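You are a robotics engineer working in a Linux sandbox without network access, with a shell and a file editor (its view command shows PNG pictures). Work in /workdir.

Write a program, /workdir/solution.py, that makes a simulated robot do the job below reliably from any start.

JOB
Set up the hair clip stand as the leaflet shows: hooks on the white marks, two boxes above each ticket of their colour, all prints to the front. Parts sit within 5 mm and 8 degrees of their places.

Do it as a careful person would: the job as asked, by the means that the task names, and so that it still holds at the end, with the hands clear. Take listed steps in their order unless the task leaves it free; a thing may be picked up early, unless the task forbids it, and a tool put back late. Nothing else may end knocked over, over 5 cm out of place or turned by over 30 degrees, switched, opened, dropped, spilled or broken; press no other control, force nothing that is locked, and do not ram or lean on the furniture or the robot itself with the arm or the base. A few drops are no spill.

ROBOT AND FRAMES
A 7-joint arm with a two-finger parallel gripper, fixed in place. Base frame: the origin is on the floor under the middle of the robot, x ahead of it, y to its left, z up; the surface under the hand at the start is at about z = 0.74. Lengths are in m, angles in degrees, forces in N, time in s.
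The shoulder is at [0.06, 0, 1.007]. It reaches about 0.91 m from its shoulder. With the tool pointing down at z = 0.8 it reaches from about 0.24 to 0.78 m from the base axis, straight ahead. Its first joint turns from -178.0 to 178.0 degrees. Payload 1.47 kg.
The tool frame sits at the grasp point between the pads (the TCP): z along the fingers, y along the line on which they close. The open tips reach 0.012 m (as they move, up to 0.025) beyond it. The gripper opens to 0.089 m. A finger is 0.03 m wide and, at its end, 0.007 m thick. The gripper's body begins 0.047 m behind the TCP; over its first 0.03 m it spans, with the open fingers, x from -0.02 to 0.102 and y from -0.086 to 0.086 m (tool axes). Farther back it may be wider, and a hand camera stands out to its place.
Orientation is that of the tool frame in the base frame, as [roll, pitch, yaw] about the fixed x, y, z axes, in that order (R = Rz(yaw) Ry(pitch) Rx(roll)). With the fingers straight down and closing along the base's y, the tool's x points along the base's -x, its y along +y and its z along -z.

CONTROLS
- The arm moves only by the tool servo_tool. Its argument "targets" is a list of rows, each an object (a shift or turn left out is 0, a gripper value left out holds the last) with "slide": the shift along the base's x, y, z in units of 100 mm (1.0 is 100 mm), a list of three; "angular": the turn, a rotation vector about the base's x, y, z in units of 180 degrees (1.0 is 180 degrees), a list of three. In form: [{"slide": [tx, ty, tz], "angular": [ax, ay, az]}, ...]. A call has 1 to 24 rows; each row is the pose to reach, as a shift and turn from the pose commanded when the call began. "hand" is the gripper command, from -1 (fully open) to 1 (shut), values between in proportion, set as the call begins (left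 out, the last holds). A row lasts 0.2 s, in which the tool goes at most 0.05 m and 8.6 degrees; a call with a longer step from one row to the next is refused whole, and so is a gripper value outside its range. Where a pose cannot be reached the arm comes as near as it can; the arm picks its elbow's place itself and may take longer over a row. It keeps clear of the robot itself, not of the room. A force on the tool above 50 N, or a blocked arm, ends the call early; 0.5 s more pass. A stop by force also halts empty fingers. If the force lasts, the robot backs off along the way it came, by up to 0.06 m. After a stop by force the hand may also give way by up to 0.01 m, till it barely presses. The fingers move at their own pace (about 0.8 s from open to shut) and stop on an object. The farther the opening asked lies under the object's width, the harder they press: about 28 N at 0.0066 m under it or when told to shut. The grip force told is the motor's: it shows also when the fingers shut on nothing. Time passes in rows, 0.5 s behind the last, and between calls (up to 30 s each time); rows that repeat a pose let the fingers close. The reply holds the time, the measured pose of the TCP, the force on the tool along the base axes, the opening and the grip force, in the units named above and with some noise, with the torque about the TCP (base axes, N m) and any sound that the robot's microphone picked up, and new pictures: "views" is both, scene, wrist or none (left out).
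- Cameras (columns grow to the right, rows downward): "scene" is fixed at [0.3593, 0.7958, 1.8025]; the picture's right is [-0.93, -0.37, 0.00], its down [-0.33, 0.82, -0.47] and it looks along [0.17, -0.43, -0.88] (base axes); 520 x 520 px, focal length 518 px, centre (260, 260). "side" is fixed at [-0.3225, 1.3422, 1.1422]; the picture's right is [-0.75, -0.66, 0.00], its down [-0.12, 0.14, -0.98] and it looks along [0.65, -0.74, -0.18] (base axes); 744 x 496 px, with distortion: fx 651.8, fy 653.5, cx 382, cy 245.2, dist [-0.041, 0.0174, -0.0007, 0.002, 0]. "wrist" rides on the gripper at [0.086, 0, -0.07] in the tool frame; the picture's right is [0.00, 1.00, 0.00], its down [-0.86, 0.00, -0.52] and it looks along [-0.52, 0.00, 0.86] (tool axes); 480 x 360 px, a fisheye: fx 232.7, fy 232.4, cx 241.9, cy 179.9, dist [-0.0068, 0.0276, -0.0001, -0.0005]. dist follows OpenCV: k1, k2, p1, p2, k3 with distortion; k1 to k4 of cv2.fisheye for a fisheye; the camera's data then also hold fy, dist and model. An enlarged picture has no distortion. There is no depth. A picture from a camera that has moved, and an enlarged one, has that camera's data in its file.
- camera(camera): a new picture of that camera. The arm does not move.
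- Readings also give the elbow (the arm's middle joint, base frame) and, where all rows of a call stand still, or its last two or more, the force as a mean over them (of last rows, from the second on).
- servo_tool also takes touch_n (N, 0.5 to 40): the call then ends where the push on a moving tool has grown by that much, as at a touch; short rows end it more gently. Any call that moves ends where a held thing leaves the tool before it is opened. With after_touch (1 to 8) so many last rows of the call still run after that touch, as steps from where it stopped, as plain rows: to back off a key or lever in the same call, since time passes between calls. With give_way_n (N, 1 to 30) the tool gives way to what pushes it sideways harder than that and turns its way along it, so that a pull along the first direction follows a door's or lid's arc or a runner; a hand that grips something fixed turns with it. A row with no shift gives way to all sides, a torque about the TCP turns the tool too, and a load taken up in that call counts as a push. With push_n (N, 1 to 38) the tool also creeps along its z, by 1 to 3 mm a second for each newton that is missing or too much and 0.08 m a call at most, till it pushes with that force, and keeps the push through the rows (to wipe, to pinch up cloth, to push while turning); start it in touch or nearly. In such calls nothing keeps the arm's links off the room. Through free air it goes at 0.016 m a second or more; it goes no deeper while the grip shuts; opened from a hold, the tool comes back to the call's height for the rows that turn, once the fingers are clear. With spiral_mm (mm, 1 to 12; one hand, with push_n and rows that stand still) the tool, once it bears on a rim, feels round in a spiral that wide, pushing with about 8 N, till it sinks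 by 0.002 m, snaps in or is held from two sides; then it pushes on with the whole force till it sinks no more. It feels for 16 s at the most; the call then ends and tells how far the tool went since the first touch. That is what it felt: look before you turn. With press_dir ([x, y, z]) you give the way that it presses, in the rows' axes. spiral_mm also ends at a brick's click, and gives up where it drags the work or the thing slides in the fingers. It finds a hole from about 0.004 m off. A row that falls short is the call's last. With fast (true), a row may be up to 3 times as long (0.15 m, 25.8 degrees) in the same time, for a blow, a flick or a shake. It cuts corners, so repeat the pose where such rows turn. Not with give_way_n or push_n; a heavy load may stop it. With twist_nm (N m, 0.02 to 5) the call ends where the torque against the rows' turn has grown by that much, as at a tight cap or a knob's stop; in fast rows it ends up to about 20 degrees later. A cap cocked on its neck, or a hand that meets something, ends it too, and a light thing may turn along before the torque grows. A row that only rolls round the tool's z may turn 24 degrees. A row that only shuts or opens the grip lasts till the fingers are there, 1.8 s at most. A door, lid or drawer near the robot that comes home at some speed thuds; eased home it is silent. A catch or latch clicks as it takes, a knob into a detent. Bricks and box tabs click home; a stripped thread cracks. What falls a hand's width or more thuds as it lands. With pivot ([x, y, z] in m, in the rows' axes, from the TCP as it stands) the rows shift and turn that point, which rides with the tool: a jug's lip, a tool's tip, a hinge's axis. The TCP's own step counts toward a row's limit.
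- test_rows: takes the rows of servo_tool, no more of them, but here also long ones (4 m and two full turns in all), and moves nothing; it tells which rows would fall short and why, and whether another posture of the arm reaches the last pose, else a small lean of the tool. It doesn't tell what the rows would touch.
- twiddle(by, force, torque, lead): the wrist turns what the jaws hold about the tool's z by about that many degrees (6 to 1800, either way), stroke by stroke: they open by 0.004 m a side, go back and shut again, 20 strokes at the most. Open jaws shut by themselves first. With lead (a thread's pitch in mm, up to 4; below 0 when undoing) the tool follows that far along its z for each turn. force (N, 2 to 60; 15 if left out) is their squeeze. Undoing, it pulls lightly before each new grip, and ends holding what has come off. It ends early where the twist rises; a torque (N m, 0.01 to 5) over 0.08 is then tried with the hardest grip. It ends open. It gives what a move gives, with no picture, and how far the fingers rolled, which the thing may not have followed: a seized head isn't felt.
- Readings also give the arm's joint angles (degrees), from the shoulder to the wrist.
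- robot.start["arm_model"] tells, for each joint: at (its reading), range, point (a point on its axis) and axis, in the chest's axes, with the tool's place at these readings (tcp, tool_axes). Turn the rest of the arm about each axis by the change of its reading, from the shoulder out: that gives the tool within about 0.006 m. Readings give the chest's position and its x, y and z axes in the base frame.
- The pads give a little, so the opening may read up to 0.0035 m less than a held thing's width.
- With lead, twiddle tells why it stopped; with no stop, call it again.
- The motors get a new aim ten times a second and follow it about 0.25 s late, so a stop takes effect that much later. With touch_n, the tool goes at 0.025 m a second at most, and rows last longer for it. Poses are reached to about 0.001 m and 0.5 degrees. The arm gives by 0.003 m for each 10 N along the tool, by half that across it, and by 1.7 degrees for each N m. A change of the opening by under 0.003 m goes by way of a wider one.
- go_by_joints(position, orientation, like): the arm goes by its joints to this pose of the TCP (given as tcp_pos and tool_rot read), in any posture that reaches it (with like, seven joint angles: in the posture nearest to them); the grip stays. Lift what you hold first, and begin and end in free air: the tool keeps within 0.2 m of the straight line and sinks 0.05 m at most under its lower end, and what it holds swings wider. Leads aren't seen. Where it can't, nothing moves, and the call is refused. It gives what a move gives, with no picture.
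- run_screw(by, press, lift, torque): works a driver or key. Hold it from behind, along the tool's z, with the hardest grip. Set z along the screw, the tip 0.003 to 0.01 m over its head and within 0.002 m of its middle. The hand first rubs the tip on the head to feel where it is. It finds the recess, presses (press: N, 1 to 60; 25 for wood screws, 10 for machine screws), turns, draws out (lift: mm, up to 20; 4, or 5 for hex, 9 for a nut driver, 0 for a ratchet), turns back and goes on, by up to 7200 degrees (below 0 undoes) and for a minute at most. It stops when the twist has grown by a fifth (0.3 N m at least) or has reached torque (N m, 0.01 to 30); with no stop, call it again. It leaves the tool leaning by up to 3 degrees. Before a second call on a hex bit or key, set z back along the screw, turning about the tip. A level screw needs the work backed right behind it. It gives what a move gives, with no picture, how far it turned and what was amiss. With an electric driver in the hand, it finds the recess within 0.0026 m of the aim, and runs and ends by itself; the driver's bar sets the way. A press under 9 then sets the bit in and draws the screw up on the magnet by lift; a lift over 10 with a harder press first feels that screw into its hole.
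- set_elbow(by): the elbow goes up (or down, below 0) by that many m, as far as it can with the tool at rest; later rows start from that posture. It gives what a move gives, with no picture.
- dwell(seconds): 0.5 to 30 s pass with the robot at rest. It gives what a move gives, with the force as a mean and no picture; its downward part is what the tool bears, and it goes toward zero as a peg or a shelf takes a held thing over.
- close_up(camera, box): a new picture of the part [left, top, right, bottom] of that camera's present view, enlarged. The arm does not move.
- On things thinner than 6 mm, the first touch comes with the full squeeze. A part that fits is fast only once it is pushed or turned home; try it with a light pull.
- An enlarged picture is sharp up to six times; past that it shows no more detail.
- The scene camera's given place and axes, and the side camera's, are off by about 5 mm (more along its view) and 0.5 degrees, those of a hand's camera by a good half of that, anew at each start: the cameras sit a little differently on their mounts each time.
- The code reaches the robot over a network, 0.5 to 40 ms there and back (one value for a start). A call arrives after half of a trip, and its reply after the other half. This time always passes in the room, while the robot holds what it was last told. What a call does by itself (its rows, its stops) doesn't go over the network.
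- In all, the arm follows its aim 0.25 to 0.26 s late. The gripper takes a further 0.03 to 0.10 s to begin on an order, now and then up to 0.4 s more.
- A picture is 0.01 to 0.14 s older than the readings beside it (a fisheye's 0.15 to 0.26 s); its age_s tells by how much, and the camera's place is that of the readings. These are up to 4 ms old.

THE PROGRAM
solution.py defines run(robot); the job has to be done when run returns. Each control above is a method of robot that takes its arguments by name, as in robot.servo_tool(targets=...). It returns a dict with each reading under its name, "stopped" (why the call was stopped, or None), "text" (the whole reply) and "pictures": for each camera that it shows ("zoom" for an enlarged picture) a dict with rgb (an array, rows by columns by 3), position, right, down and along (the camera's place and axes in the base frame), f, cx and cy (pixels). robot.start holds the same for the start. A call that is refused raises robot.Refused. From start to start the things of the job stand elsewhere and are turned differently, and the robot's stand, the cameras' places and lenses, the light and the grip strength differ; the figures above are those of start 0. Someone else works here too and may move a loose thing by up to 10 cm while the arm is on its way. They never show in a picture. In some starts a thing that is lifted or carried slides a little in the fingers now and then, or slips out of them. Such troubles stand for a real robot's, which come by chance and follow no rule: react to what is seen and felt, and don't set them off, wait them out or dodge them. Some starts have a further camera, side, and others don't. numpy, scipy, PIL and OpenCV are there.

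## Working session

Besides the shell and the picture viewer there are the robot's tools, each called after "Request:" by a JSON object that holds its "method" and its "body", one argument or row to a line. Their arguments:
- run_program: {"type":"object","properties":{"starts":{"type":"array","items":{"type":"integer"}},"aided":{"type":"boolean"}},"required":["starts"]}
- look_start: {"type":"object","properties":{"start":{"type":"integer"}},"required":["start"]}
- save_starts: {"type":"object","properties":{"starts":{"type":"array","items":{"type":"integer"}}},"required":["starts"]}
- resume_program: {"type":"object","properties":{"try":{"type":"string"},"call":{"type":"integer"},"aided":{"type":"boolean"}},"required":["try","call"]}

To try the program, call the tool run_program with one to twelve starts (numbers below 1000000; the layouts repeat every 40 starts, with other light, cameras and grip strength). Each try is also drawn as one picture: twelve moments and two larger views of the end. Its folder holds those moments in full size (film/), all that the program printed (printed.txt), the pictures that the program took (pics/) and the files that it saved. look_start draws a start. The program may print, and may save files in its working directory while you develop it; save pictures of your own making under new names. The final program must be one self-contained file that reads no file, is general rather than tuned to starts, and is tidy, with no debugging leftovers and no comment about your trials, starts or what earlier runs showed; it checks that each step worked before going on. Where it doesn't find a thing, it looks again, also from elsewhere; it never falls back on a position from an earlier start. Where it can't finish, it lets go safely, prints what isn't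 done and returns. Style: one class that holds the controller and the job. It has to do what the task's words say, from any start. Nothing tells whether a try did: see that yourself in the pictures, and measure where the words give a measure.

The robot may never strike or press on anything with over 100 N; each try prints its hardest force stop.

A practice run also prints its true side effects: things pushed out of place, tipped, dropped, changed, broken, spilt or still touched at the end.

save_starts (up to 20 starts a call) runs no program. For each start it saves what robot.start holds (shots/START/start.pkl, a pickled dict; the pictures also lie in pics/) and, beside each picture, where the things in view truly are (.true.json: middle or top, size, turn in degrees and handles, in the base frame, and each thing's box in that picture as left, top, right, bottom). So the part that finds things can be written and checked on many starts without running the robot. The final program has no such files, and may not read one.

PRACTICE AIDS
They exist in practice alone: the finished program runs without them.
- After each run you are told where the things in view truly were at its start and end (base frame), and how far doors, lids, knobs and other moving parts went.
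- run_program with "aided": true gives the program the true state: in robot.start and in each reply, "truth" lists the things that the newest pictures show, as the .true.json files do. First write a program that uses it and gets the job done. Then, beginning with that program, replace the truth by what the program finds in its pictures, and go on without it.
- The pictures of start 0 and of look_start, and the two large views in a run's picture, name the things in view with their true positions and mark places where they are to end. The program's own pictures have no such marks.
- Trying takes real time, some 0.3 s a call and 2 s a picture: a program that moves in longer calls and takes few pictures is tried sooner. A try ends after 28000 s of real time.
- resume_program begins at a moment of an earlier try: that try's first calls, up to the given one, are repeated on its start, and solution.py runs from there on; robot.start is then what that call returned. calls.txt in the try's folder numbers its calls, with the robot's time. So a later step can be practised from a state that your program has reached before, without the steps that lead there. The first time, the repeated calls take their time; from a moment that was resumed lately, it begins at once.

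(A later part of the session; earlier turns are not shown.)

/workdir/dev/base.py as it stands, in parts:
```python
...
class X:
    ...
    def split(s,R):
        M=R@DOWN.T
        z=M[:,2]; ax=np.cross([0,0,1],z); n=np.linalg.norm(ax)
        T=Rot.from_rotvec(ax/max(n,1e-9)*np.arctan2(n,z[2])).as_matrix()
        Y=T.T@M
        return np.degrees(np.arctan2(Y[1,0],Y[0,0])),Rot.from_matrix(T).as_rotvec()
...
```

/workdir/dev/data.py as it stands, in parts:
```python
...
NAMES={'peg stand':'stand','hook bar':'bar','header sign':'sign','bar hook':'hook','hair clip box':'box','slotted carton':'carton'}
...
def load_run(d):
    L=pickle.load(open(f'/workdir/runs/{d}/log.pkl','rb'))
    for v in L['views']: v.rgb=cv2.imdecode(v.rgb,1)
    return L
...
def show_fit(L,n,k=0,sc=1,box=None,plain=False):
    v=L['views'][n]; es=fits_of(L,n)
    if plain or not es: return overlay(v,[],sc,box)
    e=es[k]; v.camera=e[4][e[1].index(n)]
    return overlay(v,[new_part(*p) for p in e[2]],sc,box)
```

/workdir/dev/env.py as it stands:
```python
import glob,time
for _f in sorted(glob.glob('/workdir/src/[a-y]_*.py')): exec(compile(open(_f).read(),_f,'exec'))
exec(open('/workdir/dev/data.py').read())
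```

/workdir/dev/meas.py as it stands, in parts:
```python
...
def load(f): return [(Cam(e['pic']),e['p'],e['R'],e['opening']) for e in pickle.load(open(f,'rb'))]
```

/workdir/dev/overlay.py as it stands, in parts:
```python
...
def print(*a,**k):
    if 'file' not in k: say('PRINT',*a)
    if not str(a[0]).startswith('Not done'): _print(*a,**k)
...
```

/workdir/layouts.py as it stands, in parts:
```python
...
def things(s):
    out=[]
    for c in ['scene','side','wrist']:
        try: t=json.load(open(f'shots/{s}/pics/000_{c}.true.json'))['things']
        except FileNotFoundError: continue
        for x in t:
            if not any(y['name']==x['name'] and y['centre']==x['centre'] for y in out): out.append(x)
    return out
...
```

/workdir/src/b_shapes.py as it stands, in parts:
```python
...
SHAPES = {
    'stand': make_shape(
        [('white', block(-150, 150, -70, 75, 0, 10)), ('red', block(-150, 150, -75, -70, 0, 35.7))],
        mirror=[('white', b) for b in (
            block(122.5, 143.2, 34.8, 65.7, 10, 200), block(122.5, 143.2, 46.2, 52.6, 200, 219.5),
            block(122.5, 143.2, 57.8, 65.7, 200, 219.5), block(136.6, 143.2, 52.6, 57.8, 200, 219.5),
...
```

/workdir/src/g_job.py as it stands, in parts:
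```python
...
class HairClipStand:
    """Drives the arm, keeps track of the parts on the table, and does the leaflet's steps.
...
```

```bash
cd /workdir; grep -n -A50 "== hover sign" runs/019_start5/trace.txt | cut -c1-240 | head -70; grep "print box" runs/019_start*/trace.txt | awk '{print $NF}' | sort -n | tr '\n' ' '
```

```text
183:[479] == hover sign [ 411.  -112.4  774.9] [ -0.1  -0.  178.5] s=0.47/243 call 325
184-[494]   fit sign [ 409.8 -113.   774.9] [ -0.   -0.  178.2] s=0.74/201 d [ 1.2  0.7 -0. ] [ 0.   0.  -0.2] v [118, 119, 120] ERR [-37.8  -0.2  -0.1] y178 t0
185-[499]   fit sign [ 410.1 -113.4  774.9] [ -0.   -0.  178.2] s=0.90/90 d [-0.3  0.4  0. ] [ 0. -0.  0.] v [121, 122] ERR [-38.1   0.2  -0.1] y178 t0
186-[499]   fit sign [ 407.1 -113.2  775.1] [ -0.   -0.  178.2] s=0.83/292 d [ 3.  -0.1  0.2] [ 0. -0. -0.] v [121, 122, 118] ERR [-35.1   0.1   0.1] y178 t0
187-[499] plan cost 0.4 [-0.  0. 54.] [ 0.  0. -1.] [-18. -10.   0. 147.   0.  42. -16.]
188-[501]   slide free end-goal [-0.2  0.5  0.4] F [-0.8  0.4  0.3] T [0.03 0.01 0.01]
189-[503]   grip 4.0 F [-0.8, 1.0, 0.4]
190-[508]   fit sign [ 523.   220.8 1149. ] [  -0.2    0.1 -161.8] s=0.81/32 d [-0.   0.1  0. ] [-0.   0.  -0.1] v [123, 124] ERR [-34.7   0.1  -0.1] y-162 t0
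191-[508]   fit stand [505.6 273.7 850.1] [  -0.1   -0.  -161.9] s=0.80/288 d [-0.  -0.2 -0. ] [ 0.   0.  -0.1] v [123] ERR [0.5 0.2 0.1] y-162 t0
192-[510]   fit sign [ 523.3  220.8 1019.3] [  -0.3    0.1 -161.8] s=0.84/32 d [-0.  0.  0.] [-0. -0.  0.] v [125, 126] ERR [-35.    0.2   0.2] y-162 t0
193-[510]   fit stand [505.4 273.2 850.1] [  -0.1   -0.  -161.8] s=0.89/274 d [0.3 0.4 0. ] [0.  0.  0.1] v [125, 126] ERR [0.8 0.6 0.1] y-162 t0
194-[513]   slide free end-goal [-0.6 -0.4  4.1] F [-2.  -0.1  3.6] T [-0.01 -0.47  0.03]
195-[513]   TRUTH new header sign [0.491, 0.211, 0.876] -162.0 53
196-[525] PRINT the sign is not on the stand
197-[525]   inspect v 127 stand 0.79 ba 0.3 0.3 0.3 s79 | ho 0.3 -0.4 4.4 s77 | ho -1.2 -0.4 4.2 s80 | ho -1.0 -0.4 4.1 s78 | bo 1.4 0.8 1.3 s31 | bo 0.4 0.7 0.9 s83 | bo 1.1 0.9 1.4 s80 | bo 0.2 0.7 1.1 s83 | bo 0.5 0.6 1.1 s83 | bo 1.1 0.
198-[525]    errs [0.2 0.5 0.6] y-162 t2 [0.9 1.3 0.8] y-162 t4 [-0.2  0.7  0.9] y-162 t4 [0.6 1.1 1. ] y-162 t4 [ 0.2  0.1 -0. ] y-162 t1 [-0.5  0.5 -0.1] y-162 t1 [0.2 1.  0.2] y-162 t1 [ 0.5 -0.  -0. ] y-162 t1 [0.5 0.4 0.1] y-162 t1 [-0
199-[543] found no sign
200-[557] found sign holder [ 372.  -112.7  750. ] [ -0.    0.  178.2] s=0.93/275 c=1.44 v 136 ERR [-0.   0.7 -0. ] y-2 t0
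201-[557] found no sign
202-[557]   TRUTH new small bubble bottle [0.421, -0.61, 0.799] 34.0 0
203-[557]   TRUTH new small bubble bottle [0.336, -0.61, 0.799] 34.0 0
204-[572] found sign holder [ 371.7 -112.8  750.2] [ 0.   0.1 -1.9] s=0.92/227 c=1.44 v 139 ERR [-0.3 -0.8  0.2] y-2 t0
205-[572] found no sign
206-[587] found no sign
207-[589]   TRUTH new header sign [0.498, 0.204, 0.875] -167.0 51
208-[602] found no sign
209-[616] found no sign
210-[630] found no sign
211-[642] found no sign
212-[642] PRINT no sign was found
213-[650]   inspect v 157 stand 0.80 ba 0.3 0.3 0.3 s79 | ho 0.2 0.0 4.6 s80 | ho -0.9 -0.6 4.0 s76 | ho -0.9 0.2 4.1 s84 | bo 1.5 0.7 2.1 s21 | bo 0.7 0.6 0.6 s76 | bo 1.3 -1.0 0.8 s79 | bo 0.4 0.5 1.3 s83 | bo 0.7 0.2 1.3 s83 | bo 1.3 -1.
214-[650]    errs [0.1 0.2 0.6] y-162 t2 [0.8 1.1 1.1] y-162 t4 [-0.1  0.7  0.8] y-162 t4 [0.5 0.7 1.7] y-162 t4 [ 0.1 -0.1  0.2] y-162 t1 [ 0.1  0.5 -0.3] y-162 t1 [-0.1  0.8 -1. ] y-162 t1 [ 0.6 -0.2  0.1] y-162 t1 [ 1.1  0.3 -0.4] y-162 
215-[664] found no sign
216-[678] found sign holder [ 371.8 -112.8  749.8] [ -0.    0.  178.2] s=0.92/275 c=1.45 v 164 ERR [ 0.1  0.8 -0.2] y-2 t0
217-[678] found no sign
218-[693] found sign holder [ 372.4 -112.6  749.3] [ -0.    0.  178.2] s=0.94/228 c=1.41 v 167 ERR [-0.5  0.6 -0.7] y-2 t0
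219-[693] found no sign
220-[708] found no sign
221-[710]   TRUTH new peg stand [0.503, 0.284, 0.856] -162.0 5
222-[710]   TRUTH new hook bar [0.51, 0.26, 0.909] -162.0 8
223-[710]   TRUTH new header sign [0.49, 0.232, 0.885] -169.0 55
224-[710]   TRUTH new bar hook [0.418, 0.272, 0.903] -162.0 9
225-[710]   TRUTH new hair clip box [0.574, 0.343, 0.856] -162.0 1
226-[710]   TRUTH new hair clip box [0.581, 0.322, 0.857] -162.0 1
227-[710]   TRUTH new bar hook [0.58, 0.325, 0.903] -162.0 9
228-[710]   TRUTH new hair clip box [0.496, 0.302, 0.858] -163.0 1
229-[710]   TRUTH new hair clip box [0.487, 0.328, 0.858] -164.0 2
230-[710]   TRUTH new bar hook [0.498, 0.299, 0.904] -162.0 8
231-[710]   TRUTH new hair clip box [0.42, 0.268, 0.857] -162.0 1
232-[710]   TRUTH new hair clip box [0.413, 0.29, 0.856] -162.0 1
233-[713]   stopped: the force on the tool passed its limit at 50 N (th [1.9, -8.8, 0.0] at [0.4307, 0.2328, 1.0244] call 448
-0.41 -0.27 -0.23 -0.19 -0.08 -0.08 0.03 0.04 0.07 0.07 0.08 0.09 0.11 0.11 0.11 0.12 0.12 0.13 0.15 0.15 0.16 0.16 0.16 0.16 0.16 0.16 0.17 0.17 0.17 0.18 0.18 0.18 0.18 0.19 0.19 0.19 0.19 0.20 0.20 0.20 0.21 0.21 0.21 0.22 0.22 0.23 0.23 0.23 0.23 0.23 0.23 0.23 0.23 0.24 0.24 0.24 0.24 0.24 0.24 0.24 0.24 0.25 0.25 0.25 0.25 0.25 0.25 0.25 0.25 0.26 0.26 0.26 0.27 0.27 0.27 0.27 0.27 0.27 0.28 0.28 0.28 0.28 0.28 0.28 0.29 0.29 0.30 0.30 0.30 0.30 0.31 0.31 0.31 0.31 0.31 0.31 0.32 0.32 0.33 0.33 0.33 0.33 0.33 0.34 0.34 0.35 0.43 0.45 0.45 0.51 0.54 0.54 0.56 0.62 
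```

```bash
cd /workdir; sed -n 168,180p runs/019_start4/trace.txt | cut -c1-200; sed -n 98,112p runs/019_start2/trace.txt | cut -c1-200; grep -n "sign" runs/019_start5/trace.txt | head -5 | cut -c1-200; grep -h "found sign" runs/01[89]_start*/trace.txt | cut -c1-200 | head -40
```

```text
[428]   slide free end-goal [-0.1  0.3 -0.9] F [-0.2  0.4 -0.3] T [ 0.   -0.01 -0.03]
[429]   trim [ 0.3  0.1 -0.9] [0.1 0.3 0.3]
[430]   grip 54.9 F [-0.9, 0.2, -0.7]
[436]   fit box/orange [392.3 179.4 993.1] [  -0.1   -0.  -100.2] s=0.67/228 d [ 0.1 -0.3  0.6] [-0.1  0.1  0. ] v [110, 111] ERR [-0.1 -1.7  0.1] y-101 t1
[436]   print box 0.34
[436]   fit stand [503.9 245.8 849.4] [   0.1    0.1 -100.3] s=0.84/231 d [ 0.1  0.4 -0. ] [-0.   0.   0.1] v [110] ERR [ 0.2 -0.  -0.6] y-100 t0
[436]   way margin 0.94 gap 40.0 -> 19.3
[440]   fit box/orange [393.5 179.1 862.4] [  -0.     0.  -100.2] s=0.82/230 d [ 0.  -0.  -0.1] [ 0.  0. -0.] v [112, 113] ERR [ 0.2 -1.5 -0.6] y-101 t1
[440]   print box -0.08
[440]   fit stand [503.8 245.6 849.4] [   0.1    0.1 -100.3] s=0.86/99 d [ 0.2 -0.1  0. ] [ 0. -0.  0.] v [112, 113] ERR [ 0.4 -0.2 -0.6] y-100 t0
[440]   TRUTH new peg stand [0.493, 0.269, 0.85] -110.0 0
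[440]   TRUTH new hook bar [0.522, 0.26, 0.901] 70.0 2
[440]   TRUTH new bar hook [0.484, 0.273, 0.898] -110.0 4
[278]   fit box/purple [ 166.8 -398.8  794.2] [   0.4    0.7 -139.4] s=0.83/272 d [ 0.1  1.6 -0. ] [-0.   0.   0.4] v [69, 70] ERR [ 0.  -0.2  0.2] y-140 t0
[278] plan cost 2.1 [-0.  3. 74.] [ 0.    0.17 -0.98] [-78. -10.   0. 147.   9.  35. 145.]
[281]   slide free end-goal [-0.3  1.1 -0.5] F [0.2 0.8 0.1] T [ 0.03 -0.02 -0.04]
[283]   trim [-1.   0.4 -0.5] [ 0.2  0.5 -0.5]
[284]   grip 54.7 F [-0.2, 0.4, 0.0]
[294]   fit box/purple [ 555.5 -340.7  995.2] [ 0.3  0.  55.3] s=0.77/232 d [-0.1  0.2  1.5] [ 0.1 -0.2 -0. ] v [71, 72] ERR [-0.   0.6  1.2] y55 t1
[294]   print box 0.13
[294]   fit stand [ 515.9 -316.   850. ] [ 0.1  0.1 55.5] s=0.85/597 d [ 0.1 -0.   0. ] [0.  0.  0.1] v [71] ERR [ 0.2  1.5 -0. ] y55 t0
[294]   way margin 0.35 gap 40.0 -> 23.6
[294] PRINT there is no clear way
[294]   way margin 0.88 gap 40.0 -> 12.0
[301]   trim [-0.9  0.5 -0.1] [-0.5 -0.6 -0.1]
[303]   stopped: stopped in row 7: the force on the tool changed by [-0.3, 0.4, 0.3] at [0.3462, -0.3001, 0.8142] call 207
[303]   slide touch end-goal [-0.6  0.1  7.4] F [0.2 0.5 0.3] T [ 0.03  0.02 -0.01]
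[305]   way margin 0.83 gap 4.4 -> 40.0
7:[38] found sign [ 411.  -112.4  774.9] [ -0.1  -0.  178.5] s=0.47/243 c=0.58 v 0 ERR [-39.   -0.7  -0.1] y178 t0
8:[38] found sign holder [ 372.3 -111.4  751.1] [ -0.   -0.  178.5] s=0.85/254 c=0.94 v 0 
9:[38]   print sign 0.36
183:[479] == hover sign [ 411.  -112.4  774.9] [ -0.1  -0.  178.5] s=0.47/243 call 325
184:[494]   fit sign [ 409.8 -113.   774.9] [ -0.   -0.  178.2] s=0.74/201 d [ 1.2  0.7 -0. ] [ 0.   0.  -0.2] v [118, 119, 120] ERR [-37.8  -0.2  -0.1] y178 t0
[34] found sign [ 518.2 -243.5  774.6] [  -0.     0.  -165.7] s=0.68/288 c=0.55 v 0 ERR [-1.3 -0.2 -0.4] y-166 t0
[34] found sign holder [ 517.6 -243.9  748.8] [   0.   -0. -166.] s=0.74/290 c=1.16 v 0 
[37] found sign [ 524.3 -257.4  773.7] [ -0.    0.  172.7] s=0.62/326 c=0.73 v 0 ERR [-0.1 -1.6 -1.3] y173 t0
[37] found sign holder [ 524.  -260.3  747.2] [  0.   -0.  173.4] s=0.71/349 c=0.99 v 0 ERR [-0.1  1.3 -2.8] y-7 t0
[35] found sign [ 448.9 -223.2  775.6] [ -0.1   0.  160.2] s=0.79/292 c=0.73 v 0 ERR [-0.6 -1.   0.6] y160 t0
[35] found sign holder [ 448.1 -222.5  747.4] [ -0.   -0.  160.1] s=0.76/299 c=1.04 v 0 
[34] found sign [ 296.7 -602.4  772.7] [  0.2   0.  141.3] s=0.66/439 c=0.65 v 0 ERR [-0.6  1.3 -2.3] y141 t0
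[34] found sign holder [ 297.5 -601.5  748.6] [  0.   -0.1 141.4] s=0.82/474 c=1.00 v 0 
[32] found sign [ 131.1 -567.4  773.8] [ -0.1  -0.  118.5] s=0.75/325 c=0.72 v 0 ERR [ 0.9  0.6 -1.2] y119 t0
[32] found sign holder [ 130.6 -567.   748.3] [ -0.    0.  -61.5] s=0.89/339 c=1.11 v 0 
[34] found sign [782.5 -43.2 774.6] [   0.2    0.  -118.5] s=0.75/462 c=0.42 v 0 ERR [ 0.3  1.9 -0.4] y-119 t0
[34] found sign holder [781.4 -41.7 750.2] [   0.    -0.  -118.8] s=0.77/500 c=0.77 v 0 ERR [-0.5  0.2  0.2] y61 t0
[37] found sign [ 443.6 -173.4  776.6] [ -0.1   0.  160.1] s=0.80/260 c=0.68 v 0 ERR [ 0.6 -0.4  1.6] y160 t0
[37] found sign holder [ 443.7 -173.6  748.2] [  0.   0. 160.] s=0.87/293 c=0.93 v 0 
[35] found sign [ 424.9 -109.1  776.3] [ -0.   -0.  178.1] s=0.38/260 c=0.57 v 0 ERR [-52.8  -4.7   1.3] y178 t0
[35] found sign holder [ 372.1 -111.3  751.5] [ -0.   -0.  178.4] s=0.81/255 c=0.90 v 0 
[33] found sign [ 517.9 -243.6  774.3] [   0.1   -0.  -166.2] s=0.65/285 c=0.55 v 0 ERR [-1.  -0.1 -0.7] y-166 t0
[33] found sign holder [ 517.1 -243.6  750.7] [   0.    -0.  -166.1] s=0.74/291 c=1.17 v 0 
[38] found sign [ 524.5 -259.4  774.3] [ -0.2  -0.  173.4] s=0.72/329 c=0.75 v 0 ERR [-0.6  0.4 -0.7] y173 t0
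[38] found sign holder [ 523.8 -260.3  747.5] [  0.   -0.  173.5] s=0.68/351 c=1.01 v 0 ERR [ 0.   1.3 -2.5] y-7 t0
[37] found sign [ 448.4 -223.   776.2] [ -0.1   0.  160.1] s=0.82/293 c=0.72 v 0 ERR [ 0.  -1.1  1.2] y160 t0
[37] found sign holder [ 447.5 -222.1  748. ] [ -0.   -0.  160.1] s=0.75/301 c=1.04 v 0 
[33] found sign [ 130.8 -567.1  774.2] [ -0.1  -0.  118.4] s=0.75/324 c=0.72 v 0 ERR [ 1.4  0.6 -0.8] y119 t0
[33] found sign holder [ 130.3 -567.   748.2] [ -0.    0.  -61.5] s=0.90/340 c=1.11 v 0 
[37] found sign [ 443.9 -172.9  775.6] [ -0.1   0.  160.1] s=0.77/261 c=0.70 v 0 ERR [ 0.5 -1.   0.6] y160 t0
[37] found sign holder [ 443.5 -173.   747.3] [  0.   0. 160.] s=0.82/292 c=0.92 v 0 
[38] found sign [ 411.  -112.4  774.9] [ -0.1  -0.  178.5] s=0.47/243 c=0.58 v 0 ERR [-39.   -0.7  -0.1] y178 t0
[38] found sign holder [ 372.3 -111.4  751.1] [ -0.   -0.  178.5] s=0.85/254 c=0.94 v 0 
[557] found sign holder [ 372.  -112.7  750. ] [ -0.    0.  178.2] s=0.93/275 c=1.44 v 136 ERR [-0.   0.7 -0. ] y-2 t0
[572] found sign holder [ 371.7 -112.8  750.2] [ 0.   0.1 -1.9] s=0.92/227 c=1.44 v 139 ERR [-0.3 -0.8  0.2] y-2 t0
[678] found sign holder [ 371.8 -112.8  749.8] [ -0.    0.  178.2] s=0.92/275 c=1.45 v 164 ERR [ 0.1  0.8 -0.2] y-2 t0
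[693] found sign holder [ 372.4 -112.6  749.3] [ -0.    0.  178.2] s=0.94/228 c=1.41 v 167 ERR [-0.5  0.6 -0.7] y-2 t0
```

```bash
cd /workdir; cat > /tmp/a.py <<'E'
exec(open('/workdir/dev/env.py').read())
L=load_run('019_start5')
ims=[show_fit(L,n,0,1) for n in (118,119,120)]
L=load_run('019_start1')
ims+= [show_fit(L,n,0,1,plain=True) for n in (110,112)]
L=load_run('019_start2')
ims+= [cv2.resize(show_fit(L,51,0,1),(480,360))]
cv2.imwrite('v/a.png',np.vstack([np.hstack(ims[:3]),np.hstack(ims[3:])]))
E
python3 /tmp/a.py
```

```text
(no output)
```

View /workdir/v/a.png

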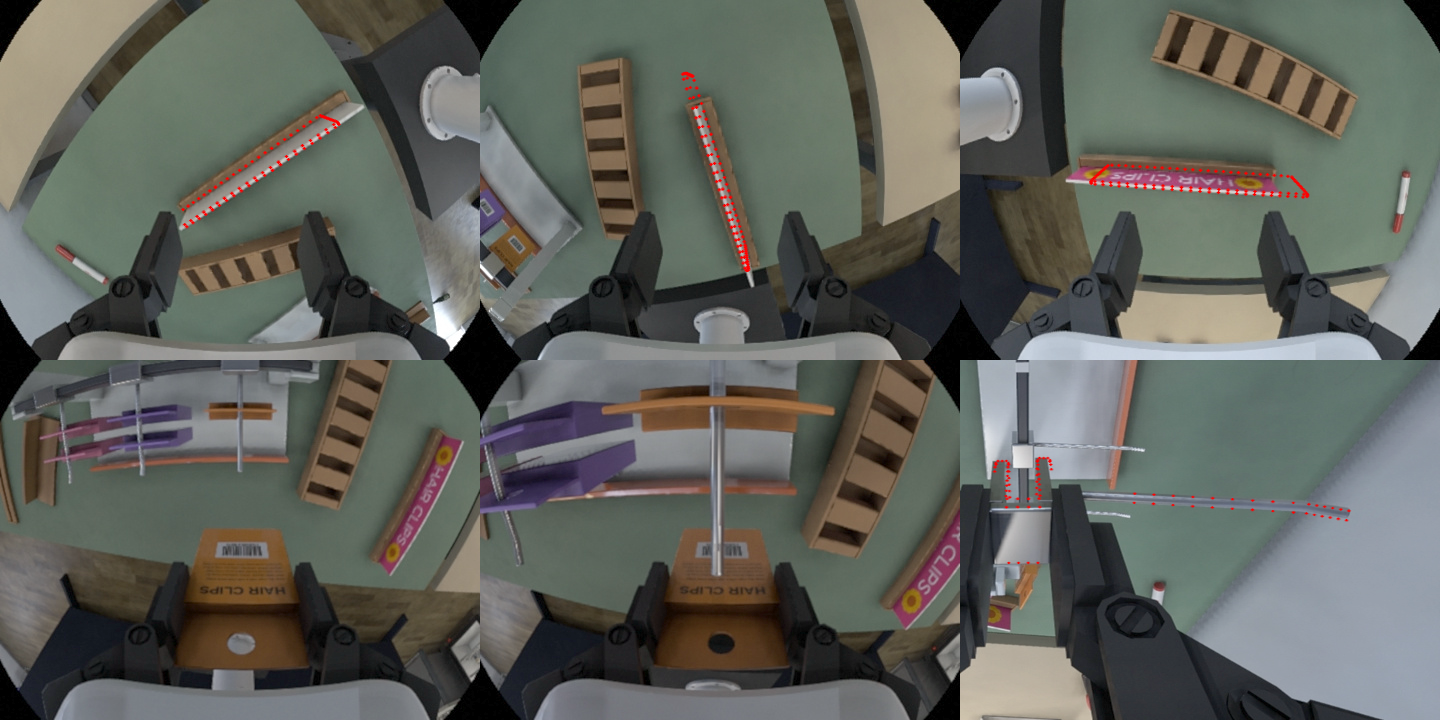

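```bash
cd /workdir; grep -l "slipped" runs/*/trace.txt runs/*/printed.txt 2>/dev/null; for d in 016_start12 017_start12 018_start25; do echo == $d; grep -B7 -A2 "slipped" runs/$d/trace.txt | cut -c1-170 | head -14; done; cat layouts.py | head -20
```

```text
runs/017_start12/trace.txt
runs/018_start25/trace.txt
runs/012_start12/printed.txt
runs/017_start12/printed.txt
runs/018_start25/printed.txt
== 016_start12
== 017_start12
[186] == hover hook [371.4 418.5 774.3] [0.2 0.6 6.5] s=0.79/315 call 119
[192]   fit hook [372.3 418.9 774.3] [0.2 0.6 7.1] s=0.75/238 d [0.4 0.3 0. ] [-0.   0.   0.7] v [46, 47] ERR [ 0.2 -0.1  1.3] y7 t1
[192] plan cost 3.3 [-0.  0. 14.] [ 0.  0. -1.] [ 56.  22.   0. 106.   1.  52.  49.]
[195]   slide free end-goal [-0.6  0.3  1. ] F [-0.8 -0.5 -0. ] T [-0.01 -0.04  0.02]
[197]   trim [0.7 0.2 1. ] [ 0.  -0.8 -0.1]
[198]   grip 15.7 F [0.1, 0.2, 0.4]
[198]   TRUTH new bar hook [0.381, 0.419, 0.767] 7.0 38
[200] PRINT the hook slipped out of the fingers
[203]   slide free end-goal [-0.1 -0.  -0.6] F [-0.2  0.7 -0.5] T [0.03 0.02 0.01]
[211]   inspect v 48 stand 0.74 ba -0.1 0.2 -0.2 a0.3 s0.71 | ho 1.4 -0.1 0.5 a1.2 s0.73 | ho 0.8 0.1 0.0 a1.1 s0.79
== 018_start25
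[82]   trim [-1.4 -0.9  0.8] [-0.3  0.1 -0.1]
[84]   grip 8.2 F [0.6, -0.2, 0.5]
[90]   fit bar [ 549.8  307.3 1096.8] [ 0.   0.  83.2] s=0.95/124 d [-0.7 -0.2  0.6] [ 0.  -0.1  0.2] v [18, 19] ERR [-0.7  0.2  1.8] y-97 t0
[90]   fit stand [568.2 305.  850. ] [ 0.1  0.1 82.8] s=0.82/271 d [-0.4 -0.9  0. ] [-0.  -0.  -0.2] v [18] ERR [-1.  -0.4 -0. ] y83 t0
[92]   fit bar [550.5 307.5 966.1] [ 0.1 -0.  82.6] s=0.99/124 d [-0.   0.  -0.1] [-0.  -0.2 -0.1] v [20, 21] ERR [-0.4 -0.5  1.1] y-97 t0
[92]   fit stand [568.2 305.2 850. ] [ 0.1  0.1 83. ] s=0.90/404 d [ 0.2  0.1 -0. ] [-0.   0.   0.1] v [20, 21] ERR [-0.8 -0.3 -0. ] y83 t0
[92]   TRUTH new hook bar [0.586, 0.3, 0.754] -97.0 90
[93] PRINT the bar slipped out of the fingers
[96]   slide free end-goal [ 0.1 -0.9  0.7] F [-0.8  0.2 -0.3] T [ 0.   -0.02 -0.02]
[104]   inspect v 22 stand 0.81 
import json,glob,pickle,numpy as np
def things(s):
    out=[]
    for c in ['scene','side','wrist']:
        try: t=json.load(open(f'shots/{s}/pics/000_{c}.true.json'))['things']
        except FileNotFoundError: continue
        for x in t:
            if not any(y['name']==x['name'] and y['centre']==x['centre'] for y in out): out.append(x)
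    return out
if __name__=='__main__':
  for s in range(40):
    st=pickle.load(open(f'shots/{s}/start.pkl','rb'))
    print('==',s,list(st['pictures']),'tcp',st['tcp_pos'],st['tool_rot'],'chest',st['chest position'],'cam',st['pictures']['scene']['position'])
    T=sorted(things(s),key=lambda x:(x['name'],x['centre'][0]))
    bx=[x for x in T if x['name']=='hair clip box']
    for x in T:
        if x['name']!='hair clip box': print('   ',x['name'],x['centre'],x['size'],x['yaw'],x['tilt'])
    print('    boxes',len(bx),bx[0]['centre'],bx[-1]['centre'],[b['yaw'] for b in bx],bx[0]['size'])
```

```bash
cd /workdir; cat > /tmp/a.py <<'E'
exec(open('/workdir/dev/env.py').read())
from collections import Counter
out=[]
for s in range(40):
    T=things(s); job=[x for x in T if NAMES.get(x['name'],x['name']) in SHAPES and x['name']!='leaflet']
    oth=[x for x in T if NAMES.get(x['name'],x['name']) not in SHAPES]
    st=[x for x in T if x['name']=='peg stand'][0]
    for o in oth:
        c=np.array(o['centre'][:2]); best=9
        for j in job:
            a=np.array(j['centre'][:2]); b=np.array(st['centre'][:2]); sh=np.array([.06,0])
            ra,rb=np.linalg.norm(a-sh),np.linalg.norm(b-sh); ha,hb=np.arctan2(*(a-sh)[::-1]),np.arctan2(*(b-sh)[::-1])
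            t=np.linspace(0,1,50); P=sh+((ra+(rb-ra)*t)*np.array([np.cos(ha+(hb-ha)*t),np.sin(ha+(hb-ha)*t)])).T
            best=min(best,np.linalg.norm(P-c,axis=1).min())
        out.append((round(best,3),s,o['name'],o['size'],o['centre']))
out.sort()
for o in out[:14]: print(o)
print(len(out),Counter(o[2] for o in out).most_common(30))
print(sorted([(round(o[3][2],3),o[2]) for o in out])[-5:])
E
python3 /tmp/a.py
```

```text
0 []
[]
```

```bash
cd /workdir; cat runs/012_start12/printed.txt | grep -n -B6 slipped | cut -c1-170 | head -12; cat > /tmp/a.py <<'E'
exec(open('/workdir/dev/env.py').read())
from collections import Counter
import os
out=[]
for d in sorted(glob.glob('runs/01[5-9]_start*')):
    try: L=pickle.load(open(d+'/log.pkl','rb'))
    except Exception: continue
    s=int(d.split('start')[1]); T=things(s%40)
    job=[x for x in T if NAMES.get(x['name'],x['name']) in SHAPES and x['name']!='leaflet']
    oth=[x for x in L.get('truth',[]) if NAMES.get(x['name'],x['name']) not in SHAPES]
    st=[x for x in T if x['name']=='peg stand'][0]
    for o in oth:
        c=np.array(o['centre'][:2]); best=9
        for j in job:
            a=np.array(j['centre'][:2]); b=np.array(st['centre'][:2]); sh=np.array([.06,0])
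            ra,rb=np.linalg.norm(a-sh),np.linalg.norm(b-sh); ha,hb=np.arctan2(*(a-sh)[::-1]),np.arctan2(*(b-sh)[::-1])
            t=np.linspace(0,1,50); P=sh+((ra+(rb-ra)*t)*np.array([np.cos(ha+(hb-ha)*t),np.sin(ha+(hb-ha)*t)])).T
            best=min(best,np.linalg.norm(P-c,axis=1).min())
        out.append((round(best,3),s,o['name'],tuple(o['size']),tuple(o['centre'])))
out=sorted(set(out))
for o in out[:14]: print(o)
print(len(out))
E
python3 /tmp/a.py; python3 -c "
import json;t=json.load(open('/workdir/shots/5/pics/000_scene.true.json'));print(t.keys());print([x['name'] for x in t['things']])"
```

```text
11-  File "solution.py", line 1107, in slide
12-    r=super().slide(poses,touch,**k)
13-  File "solution.py", line 736, in slide
14-    if self.moved(reply):
15-       ~~~~~~~~~~^^^^^^^
16-  File "solution.py", line 709, in moved
17:    raise RuntimeError(f'the {lost.kind} slipped out of the fingers')
18:RuntimeError: the hook slipped out of the fingers
(np.float64(0.265), 5, 'marker pen', (0.135, 0.02, 0.018), (0.806, -0.16, 0.749))
(np.float64(0.268), 2, 'marker pen', (0.135, 0.02, 0.018), (0.386, -0.824, 0.749))
(np.float64(0.285), 1, 'marker pen', (0.135, 0.02, 0.018), (0.906, -0.31, 0.749))
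(np.float64(0.305), 24, 'marker pen', (0.135, 0.02, 0.018), (0.906, -0.31, 0.749))
(np.float64(0.31), 4, 'marker pen', (0.135, 0.02, 0.018), (0.806, -0.21, 0.749))
(np.float64(0.316), 12, 'marker pen', (0.135, 0.02, 0.018), (0.806, -0.31, 0.749))
(np.float64(0.32), 10, 'marker pen', (0.135, 0.02, 0.018), (0.806, -0.31, 0.749))
(np.float64(0.321), 18, 'marker pen', (0.135, 0.02, 0.018), (0.492, -0.86, 0.749))
(np.float64(0.346), 0, 'marker pen', (0.135, 0.02, 0.018), (0.906, -0.26, 0.749))
(np.float64(0.356), 25, 'marker pen', (0.135, 0.02, 0.018), (1.072, 0.209, 0.749))
(np.float64(0.365), 13, 'marker pen', (0.135, 0.02, 0.018), (0.856, -0.26, 0.749))
(np.float64(0.452), 2, 'small bubble bottle', (0.043, 0.043, 0.118), (-0.204, -0.871, 0.799))
(np.float64(0.464), 2, 'small bubble bottle', (0.043, 0.043, 0.118), (-0.264, -0.81, 0.799))
(np.float64(0.499), 5, 'small bubble bottle', (0.043, 0.043, 0.118), (0.336, -0.61, 0.799))
15
dict_keys(['time_s', 'things'])
['peg stand', 'hook bar', 'header sign', 'bar hook', 'hair clip box', 'hair clip box', 'bar hook', 'hair clip box', 'hair clip box', 'bar hook', 'hair clip box', 'hair clip box', 'slotted carton']
```

```bash
cd /workdir; cat > /tmp/a.py <<'E'
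import cv2,numpy as np
ims=[cv2.resize(cv2.imread(f'shots/{s}/pics/000_scene.png'),(330,330),interpolation=cv2.INTER_AREA) for s in (3,6,7,8,9,11,14,16,17,19,22,27,28,29,32,33,35,38)]
cv2.imwrite('v/a.png',np.vstack([np.hstack(ims[i:i+6]) for i in (0,6,12)]))
E
python3 /tmp/a.py
```

```text
(no output)
```

View /workdir/v/a.png

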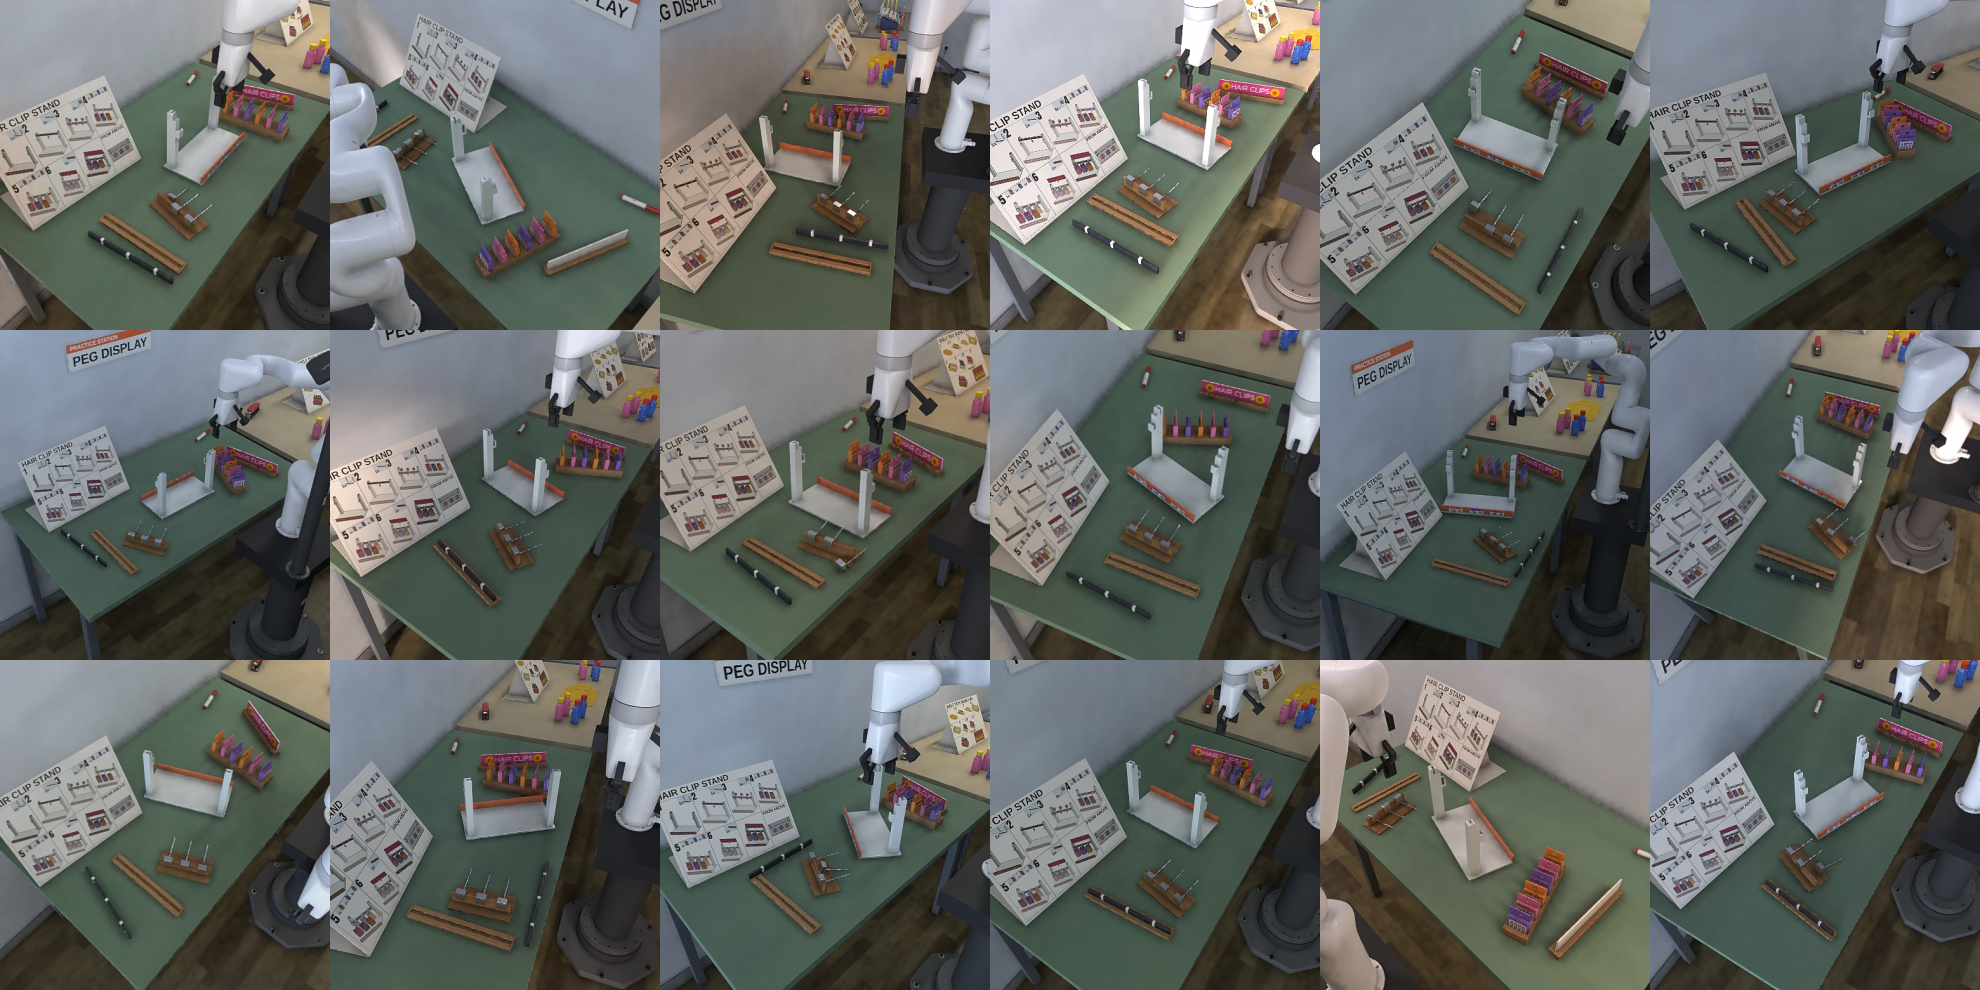

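```bash
cd /workdir; cp -r src src_019; cat > src/z_run.py <<'E'


def run(robot):
    HairClipStand(robot).run()
E
grep -h "^\[[0-9]*\] found" runs/01[789]_start*/trace.txt | awk '{k=$3; if ($4=="holder") k=k"_h"; sub(/\/.*/,"",k); for(i=1;i<=NF;i++){if($i ~ /^s=/){s=substr($i,3,4)}; if($i ~ /^c=/){c=substr($i,3)}; if($i=="v"){v=$(i+1)}}; if (k!="no" && v>0) print k,s,c}' | sort | awk '{a[$1]=a[$1]" "$2"/"$3} END{for(k in a) print k, substr(a[k],1,420)}'; grep -n "found\|PRINT" runs/017_start12/trace.txt | sed -n 18,32p | cut -c1-170;  grep -n "found\|PRINT" runs/018_start25/trace.txt | sed -n 18,28p | cut -c1-170
```

```text
stand  0.69/0.62
hook  0.55/0.55 0.55/0.75 0.56/0.73 0.59/0.60 0.64/0.65 0.73/1.11 0.73/1.15 0.74/1.08 0.74/1.11 0.76/1.15 0.76/1.15 0.76/1.20 0.76/1.24 0.77/1.15 0.78/1.13 0.78/1.16 0.79/1.13 0.79/1.14 0.79/1.16 0.79/1.17 0.79/1.20 0.80/1.11 0.80/1.14 0.80/1.14 0.80/1.15 0.80/1.15 0.80/1.15 0.80/1.18 0.80/1.22 0.81/1.01 0.81/1.08 0.81/1.09 0.81/1.14 0.81/1.15 0.81/1.19 0.81/1.22 0.82/1.12 0.82/1.15 0.82/1.18 0.83/1.01 0.83/1.03 0.83/1.15
sign_h  0.92/1.44 0.92/1.45 0.93/1.44 0.94/1.41
box  0.56/0.52 0.57/0.50 0.58/0.51 0.58/0.54 0.60/0.49 0.60/0.52 0.62/0.49 0.62/0.88 0.67/0.73 0.68/0.87 0.69/0.68 0.69/0.86 0.69/1.00 0.70/0.82 0.70/0.83 0.70/0.87 0.70/0.88 0.70/0.88 0.71/0.71 0.71/0.84 0.71/0.87 0.71/0.88 0.72/0.68 0.72/0.81 0.72/0.82 0.72/0.87 0.72/0.89 0.73/0.77 0.73/0.78 0.73/0.78 0.73/0.79 0.73/0.91 0.73/0.94 0.73/1.00 0.74/0.76 0.74/0.81 0.74/0.86 0.74/0.86 0.74/0.87 0.74/0.90 0.74/0.90 0.74/0.90
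bar_h  0.79/1.40 0.79/1.40 0.80/1.41 0.82/1.39 0.83/1.40 0.85/0.93 0.85/0.95 0.86/1.41 0.91/0.93
hook_h  0.62/1.33 0.64/1.23 0.65/1.32 0.66/1.24 0.68/1.24 0.69/1.25 0.69/1.25 0.70/1.24 0.71/1.22 0.71/1.24 0.72/1.25 0.72/1.34 0.73/1.26 0.73/1.30 0.74/1.13 0.74/1.13 0.74/1.26 0.74/1.31 0.74/1.34 0.75/1.13 0.76/1.35 0.76/1.37 0.81/1.34
carton  0.70/1.04 0.72/1.09 0.73/1.10 0.76/1.04 0.76/1.06 0.77/1.05 0.77/1.06 0.78/1.03 0.78/1.08 0.79/1.03 0.79/1.05 0.79/1.13 0.80/1.04 0.80/1.06 0.80/1.17 0.81/1.05 0.81/1.06 0.82/1.05 0.82/1.14 0.83/1.06 0.94/1.39 0.94/1.39 0.94/1.39 0.94/1.40 0.94/1.44 0.95/1.39 0.96/1.41 0.97/1.44 0.97/1.44
bar  0.81/0.82 0.83/0.81 0.85/0.81
26:[74] found hook [426.2 424.8 774.5] [-0.5 -0.8  6.3] s=0.79/348 c=1.17 v 13 ERR [-0.8 -0.1  1.5] y7 t1
27:[74] found hook [371.4 418.5 774.3] [0.2 0.6 6.5] s=0.79/315 c=1.14 v 13 ERR [-0.7 -0.4  1.3] y7 t1
77:[200] PRINT the hook slipped out of the fingers
81:[223] found hook holder [422.7 455.6 761.9] [-0.1 -0.   7.1] s=0.76/449 c=1.37 v 52 ERR [-0.3 -0.3 -0.1] y7 t0
82:[223] found hook [380.1 416.2 770.1] [ 3.1 -3.7 11.4] s=0.55/267 c=0.75 v 52 ERR [-1.2 -2.4  3.3] y7 t38
84:[223] PRINT there is no way to grip the hook
88:[275] found hook holder [422.7 455.6 761.4] [-0.   0.   7.1] s=0.74/436 c=1.34 v 59 ERR [-0.4 -0.4 -0.6] y7 t0
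89:[275] found hook [382.9 417.  750.3] [110.3  80.3 113.2] s=0.59/238 c=0.60 v 59 ERR [16.  -4.7  2.8] y7 t38
91:[275] PRINT there is no way to grip the hook
95:[313] found hook holder [422.6 455.6 761.9] [-0.1 -0.   7.1] s=0.74/433 c=1.31 v 66 ERR [-0.4 -0.4 -0.1] y7 t0
96:[313] found hook [377.3 422.1 752.4] [14.4 -1.7  9.3] s=0.56/277 c=0.73 v 66 ERR [ -3.6  -0.1 -15. ] y7 t38
98:[313] PRINT there is no way to grip the hook
102:[366] found hook holder [422.6 455.6 761.6] [ 0.  -0.   7.1] s=0.76/448 c=1.35 v 73 ERR [-0.5 -0.3 -0.4] y7 t0
103:[366] found no hook
104:[388] found hook [730.2 344.3 775.3] [  2.7   6.9 -73. ] s=0.55/175 c=0.55 v 76 ERR [ -56.5  172.6 -141.7] y-137 t0
26:[68] found hook [213.7 378.9 774.7] [ 0.9 -0.1  7.2] s=0.80/310 c=1.22 v 13 ERR [-0.3 -0.1  1.7] y7 t1
27:[68] found hook [268.4 385.8 774.8] [0.8 2.  7.4] s=0.79/358 c=1.16 v 13 ERR [-0.7 -0.1  1.7] y7 t1
41:[93] PRINT the bar slipped out of the fingers
45:[113] found no bar
46:[129] found bar holder [159.8 529.  743.9] [   0.     0.  -139.4] s=0.82/249 c=1.39 v 29 ERR [-0.6  0.5 -1.1] y40 t0
47:[129] found no bar
48:[146] found no bar
49:[162] found no bar
50:[177] found no bar
51:[191] found bar holder [158.9 528.7 743.3] [-0.   0.2 40.5] s=0.86/272 c=1.41 v 41 ERR [-0.3 -0.1 -1.7] y40 t0
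52:[191] found no bar
```

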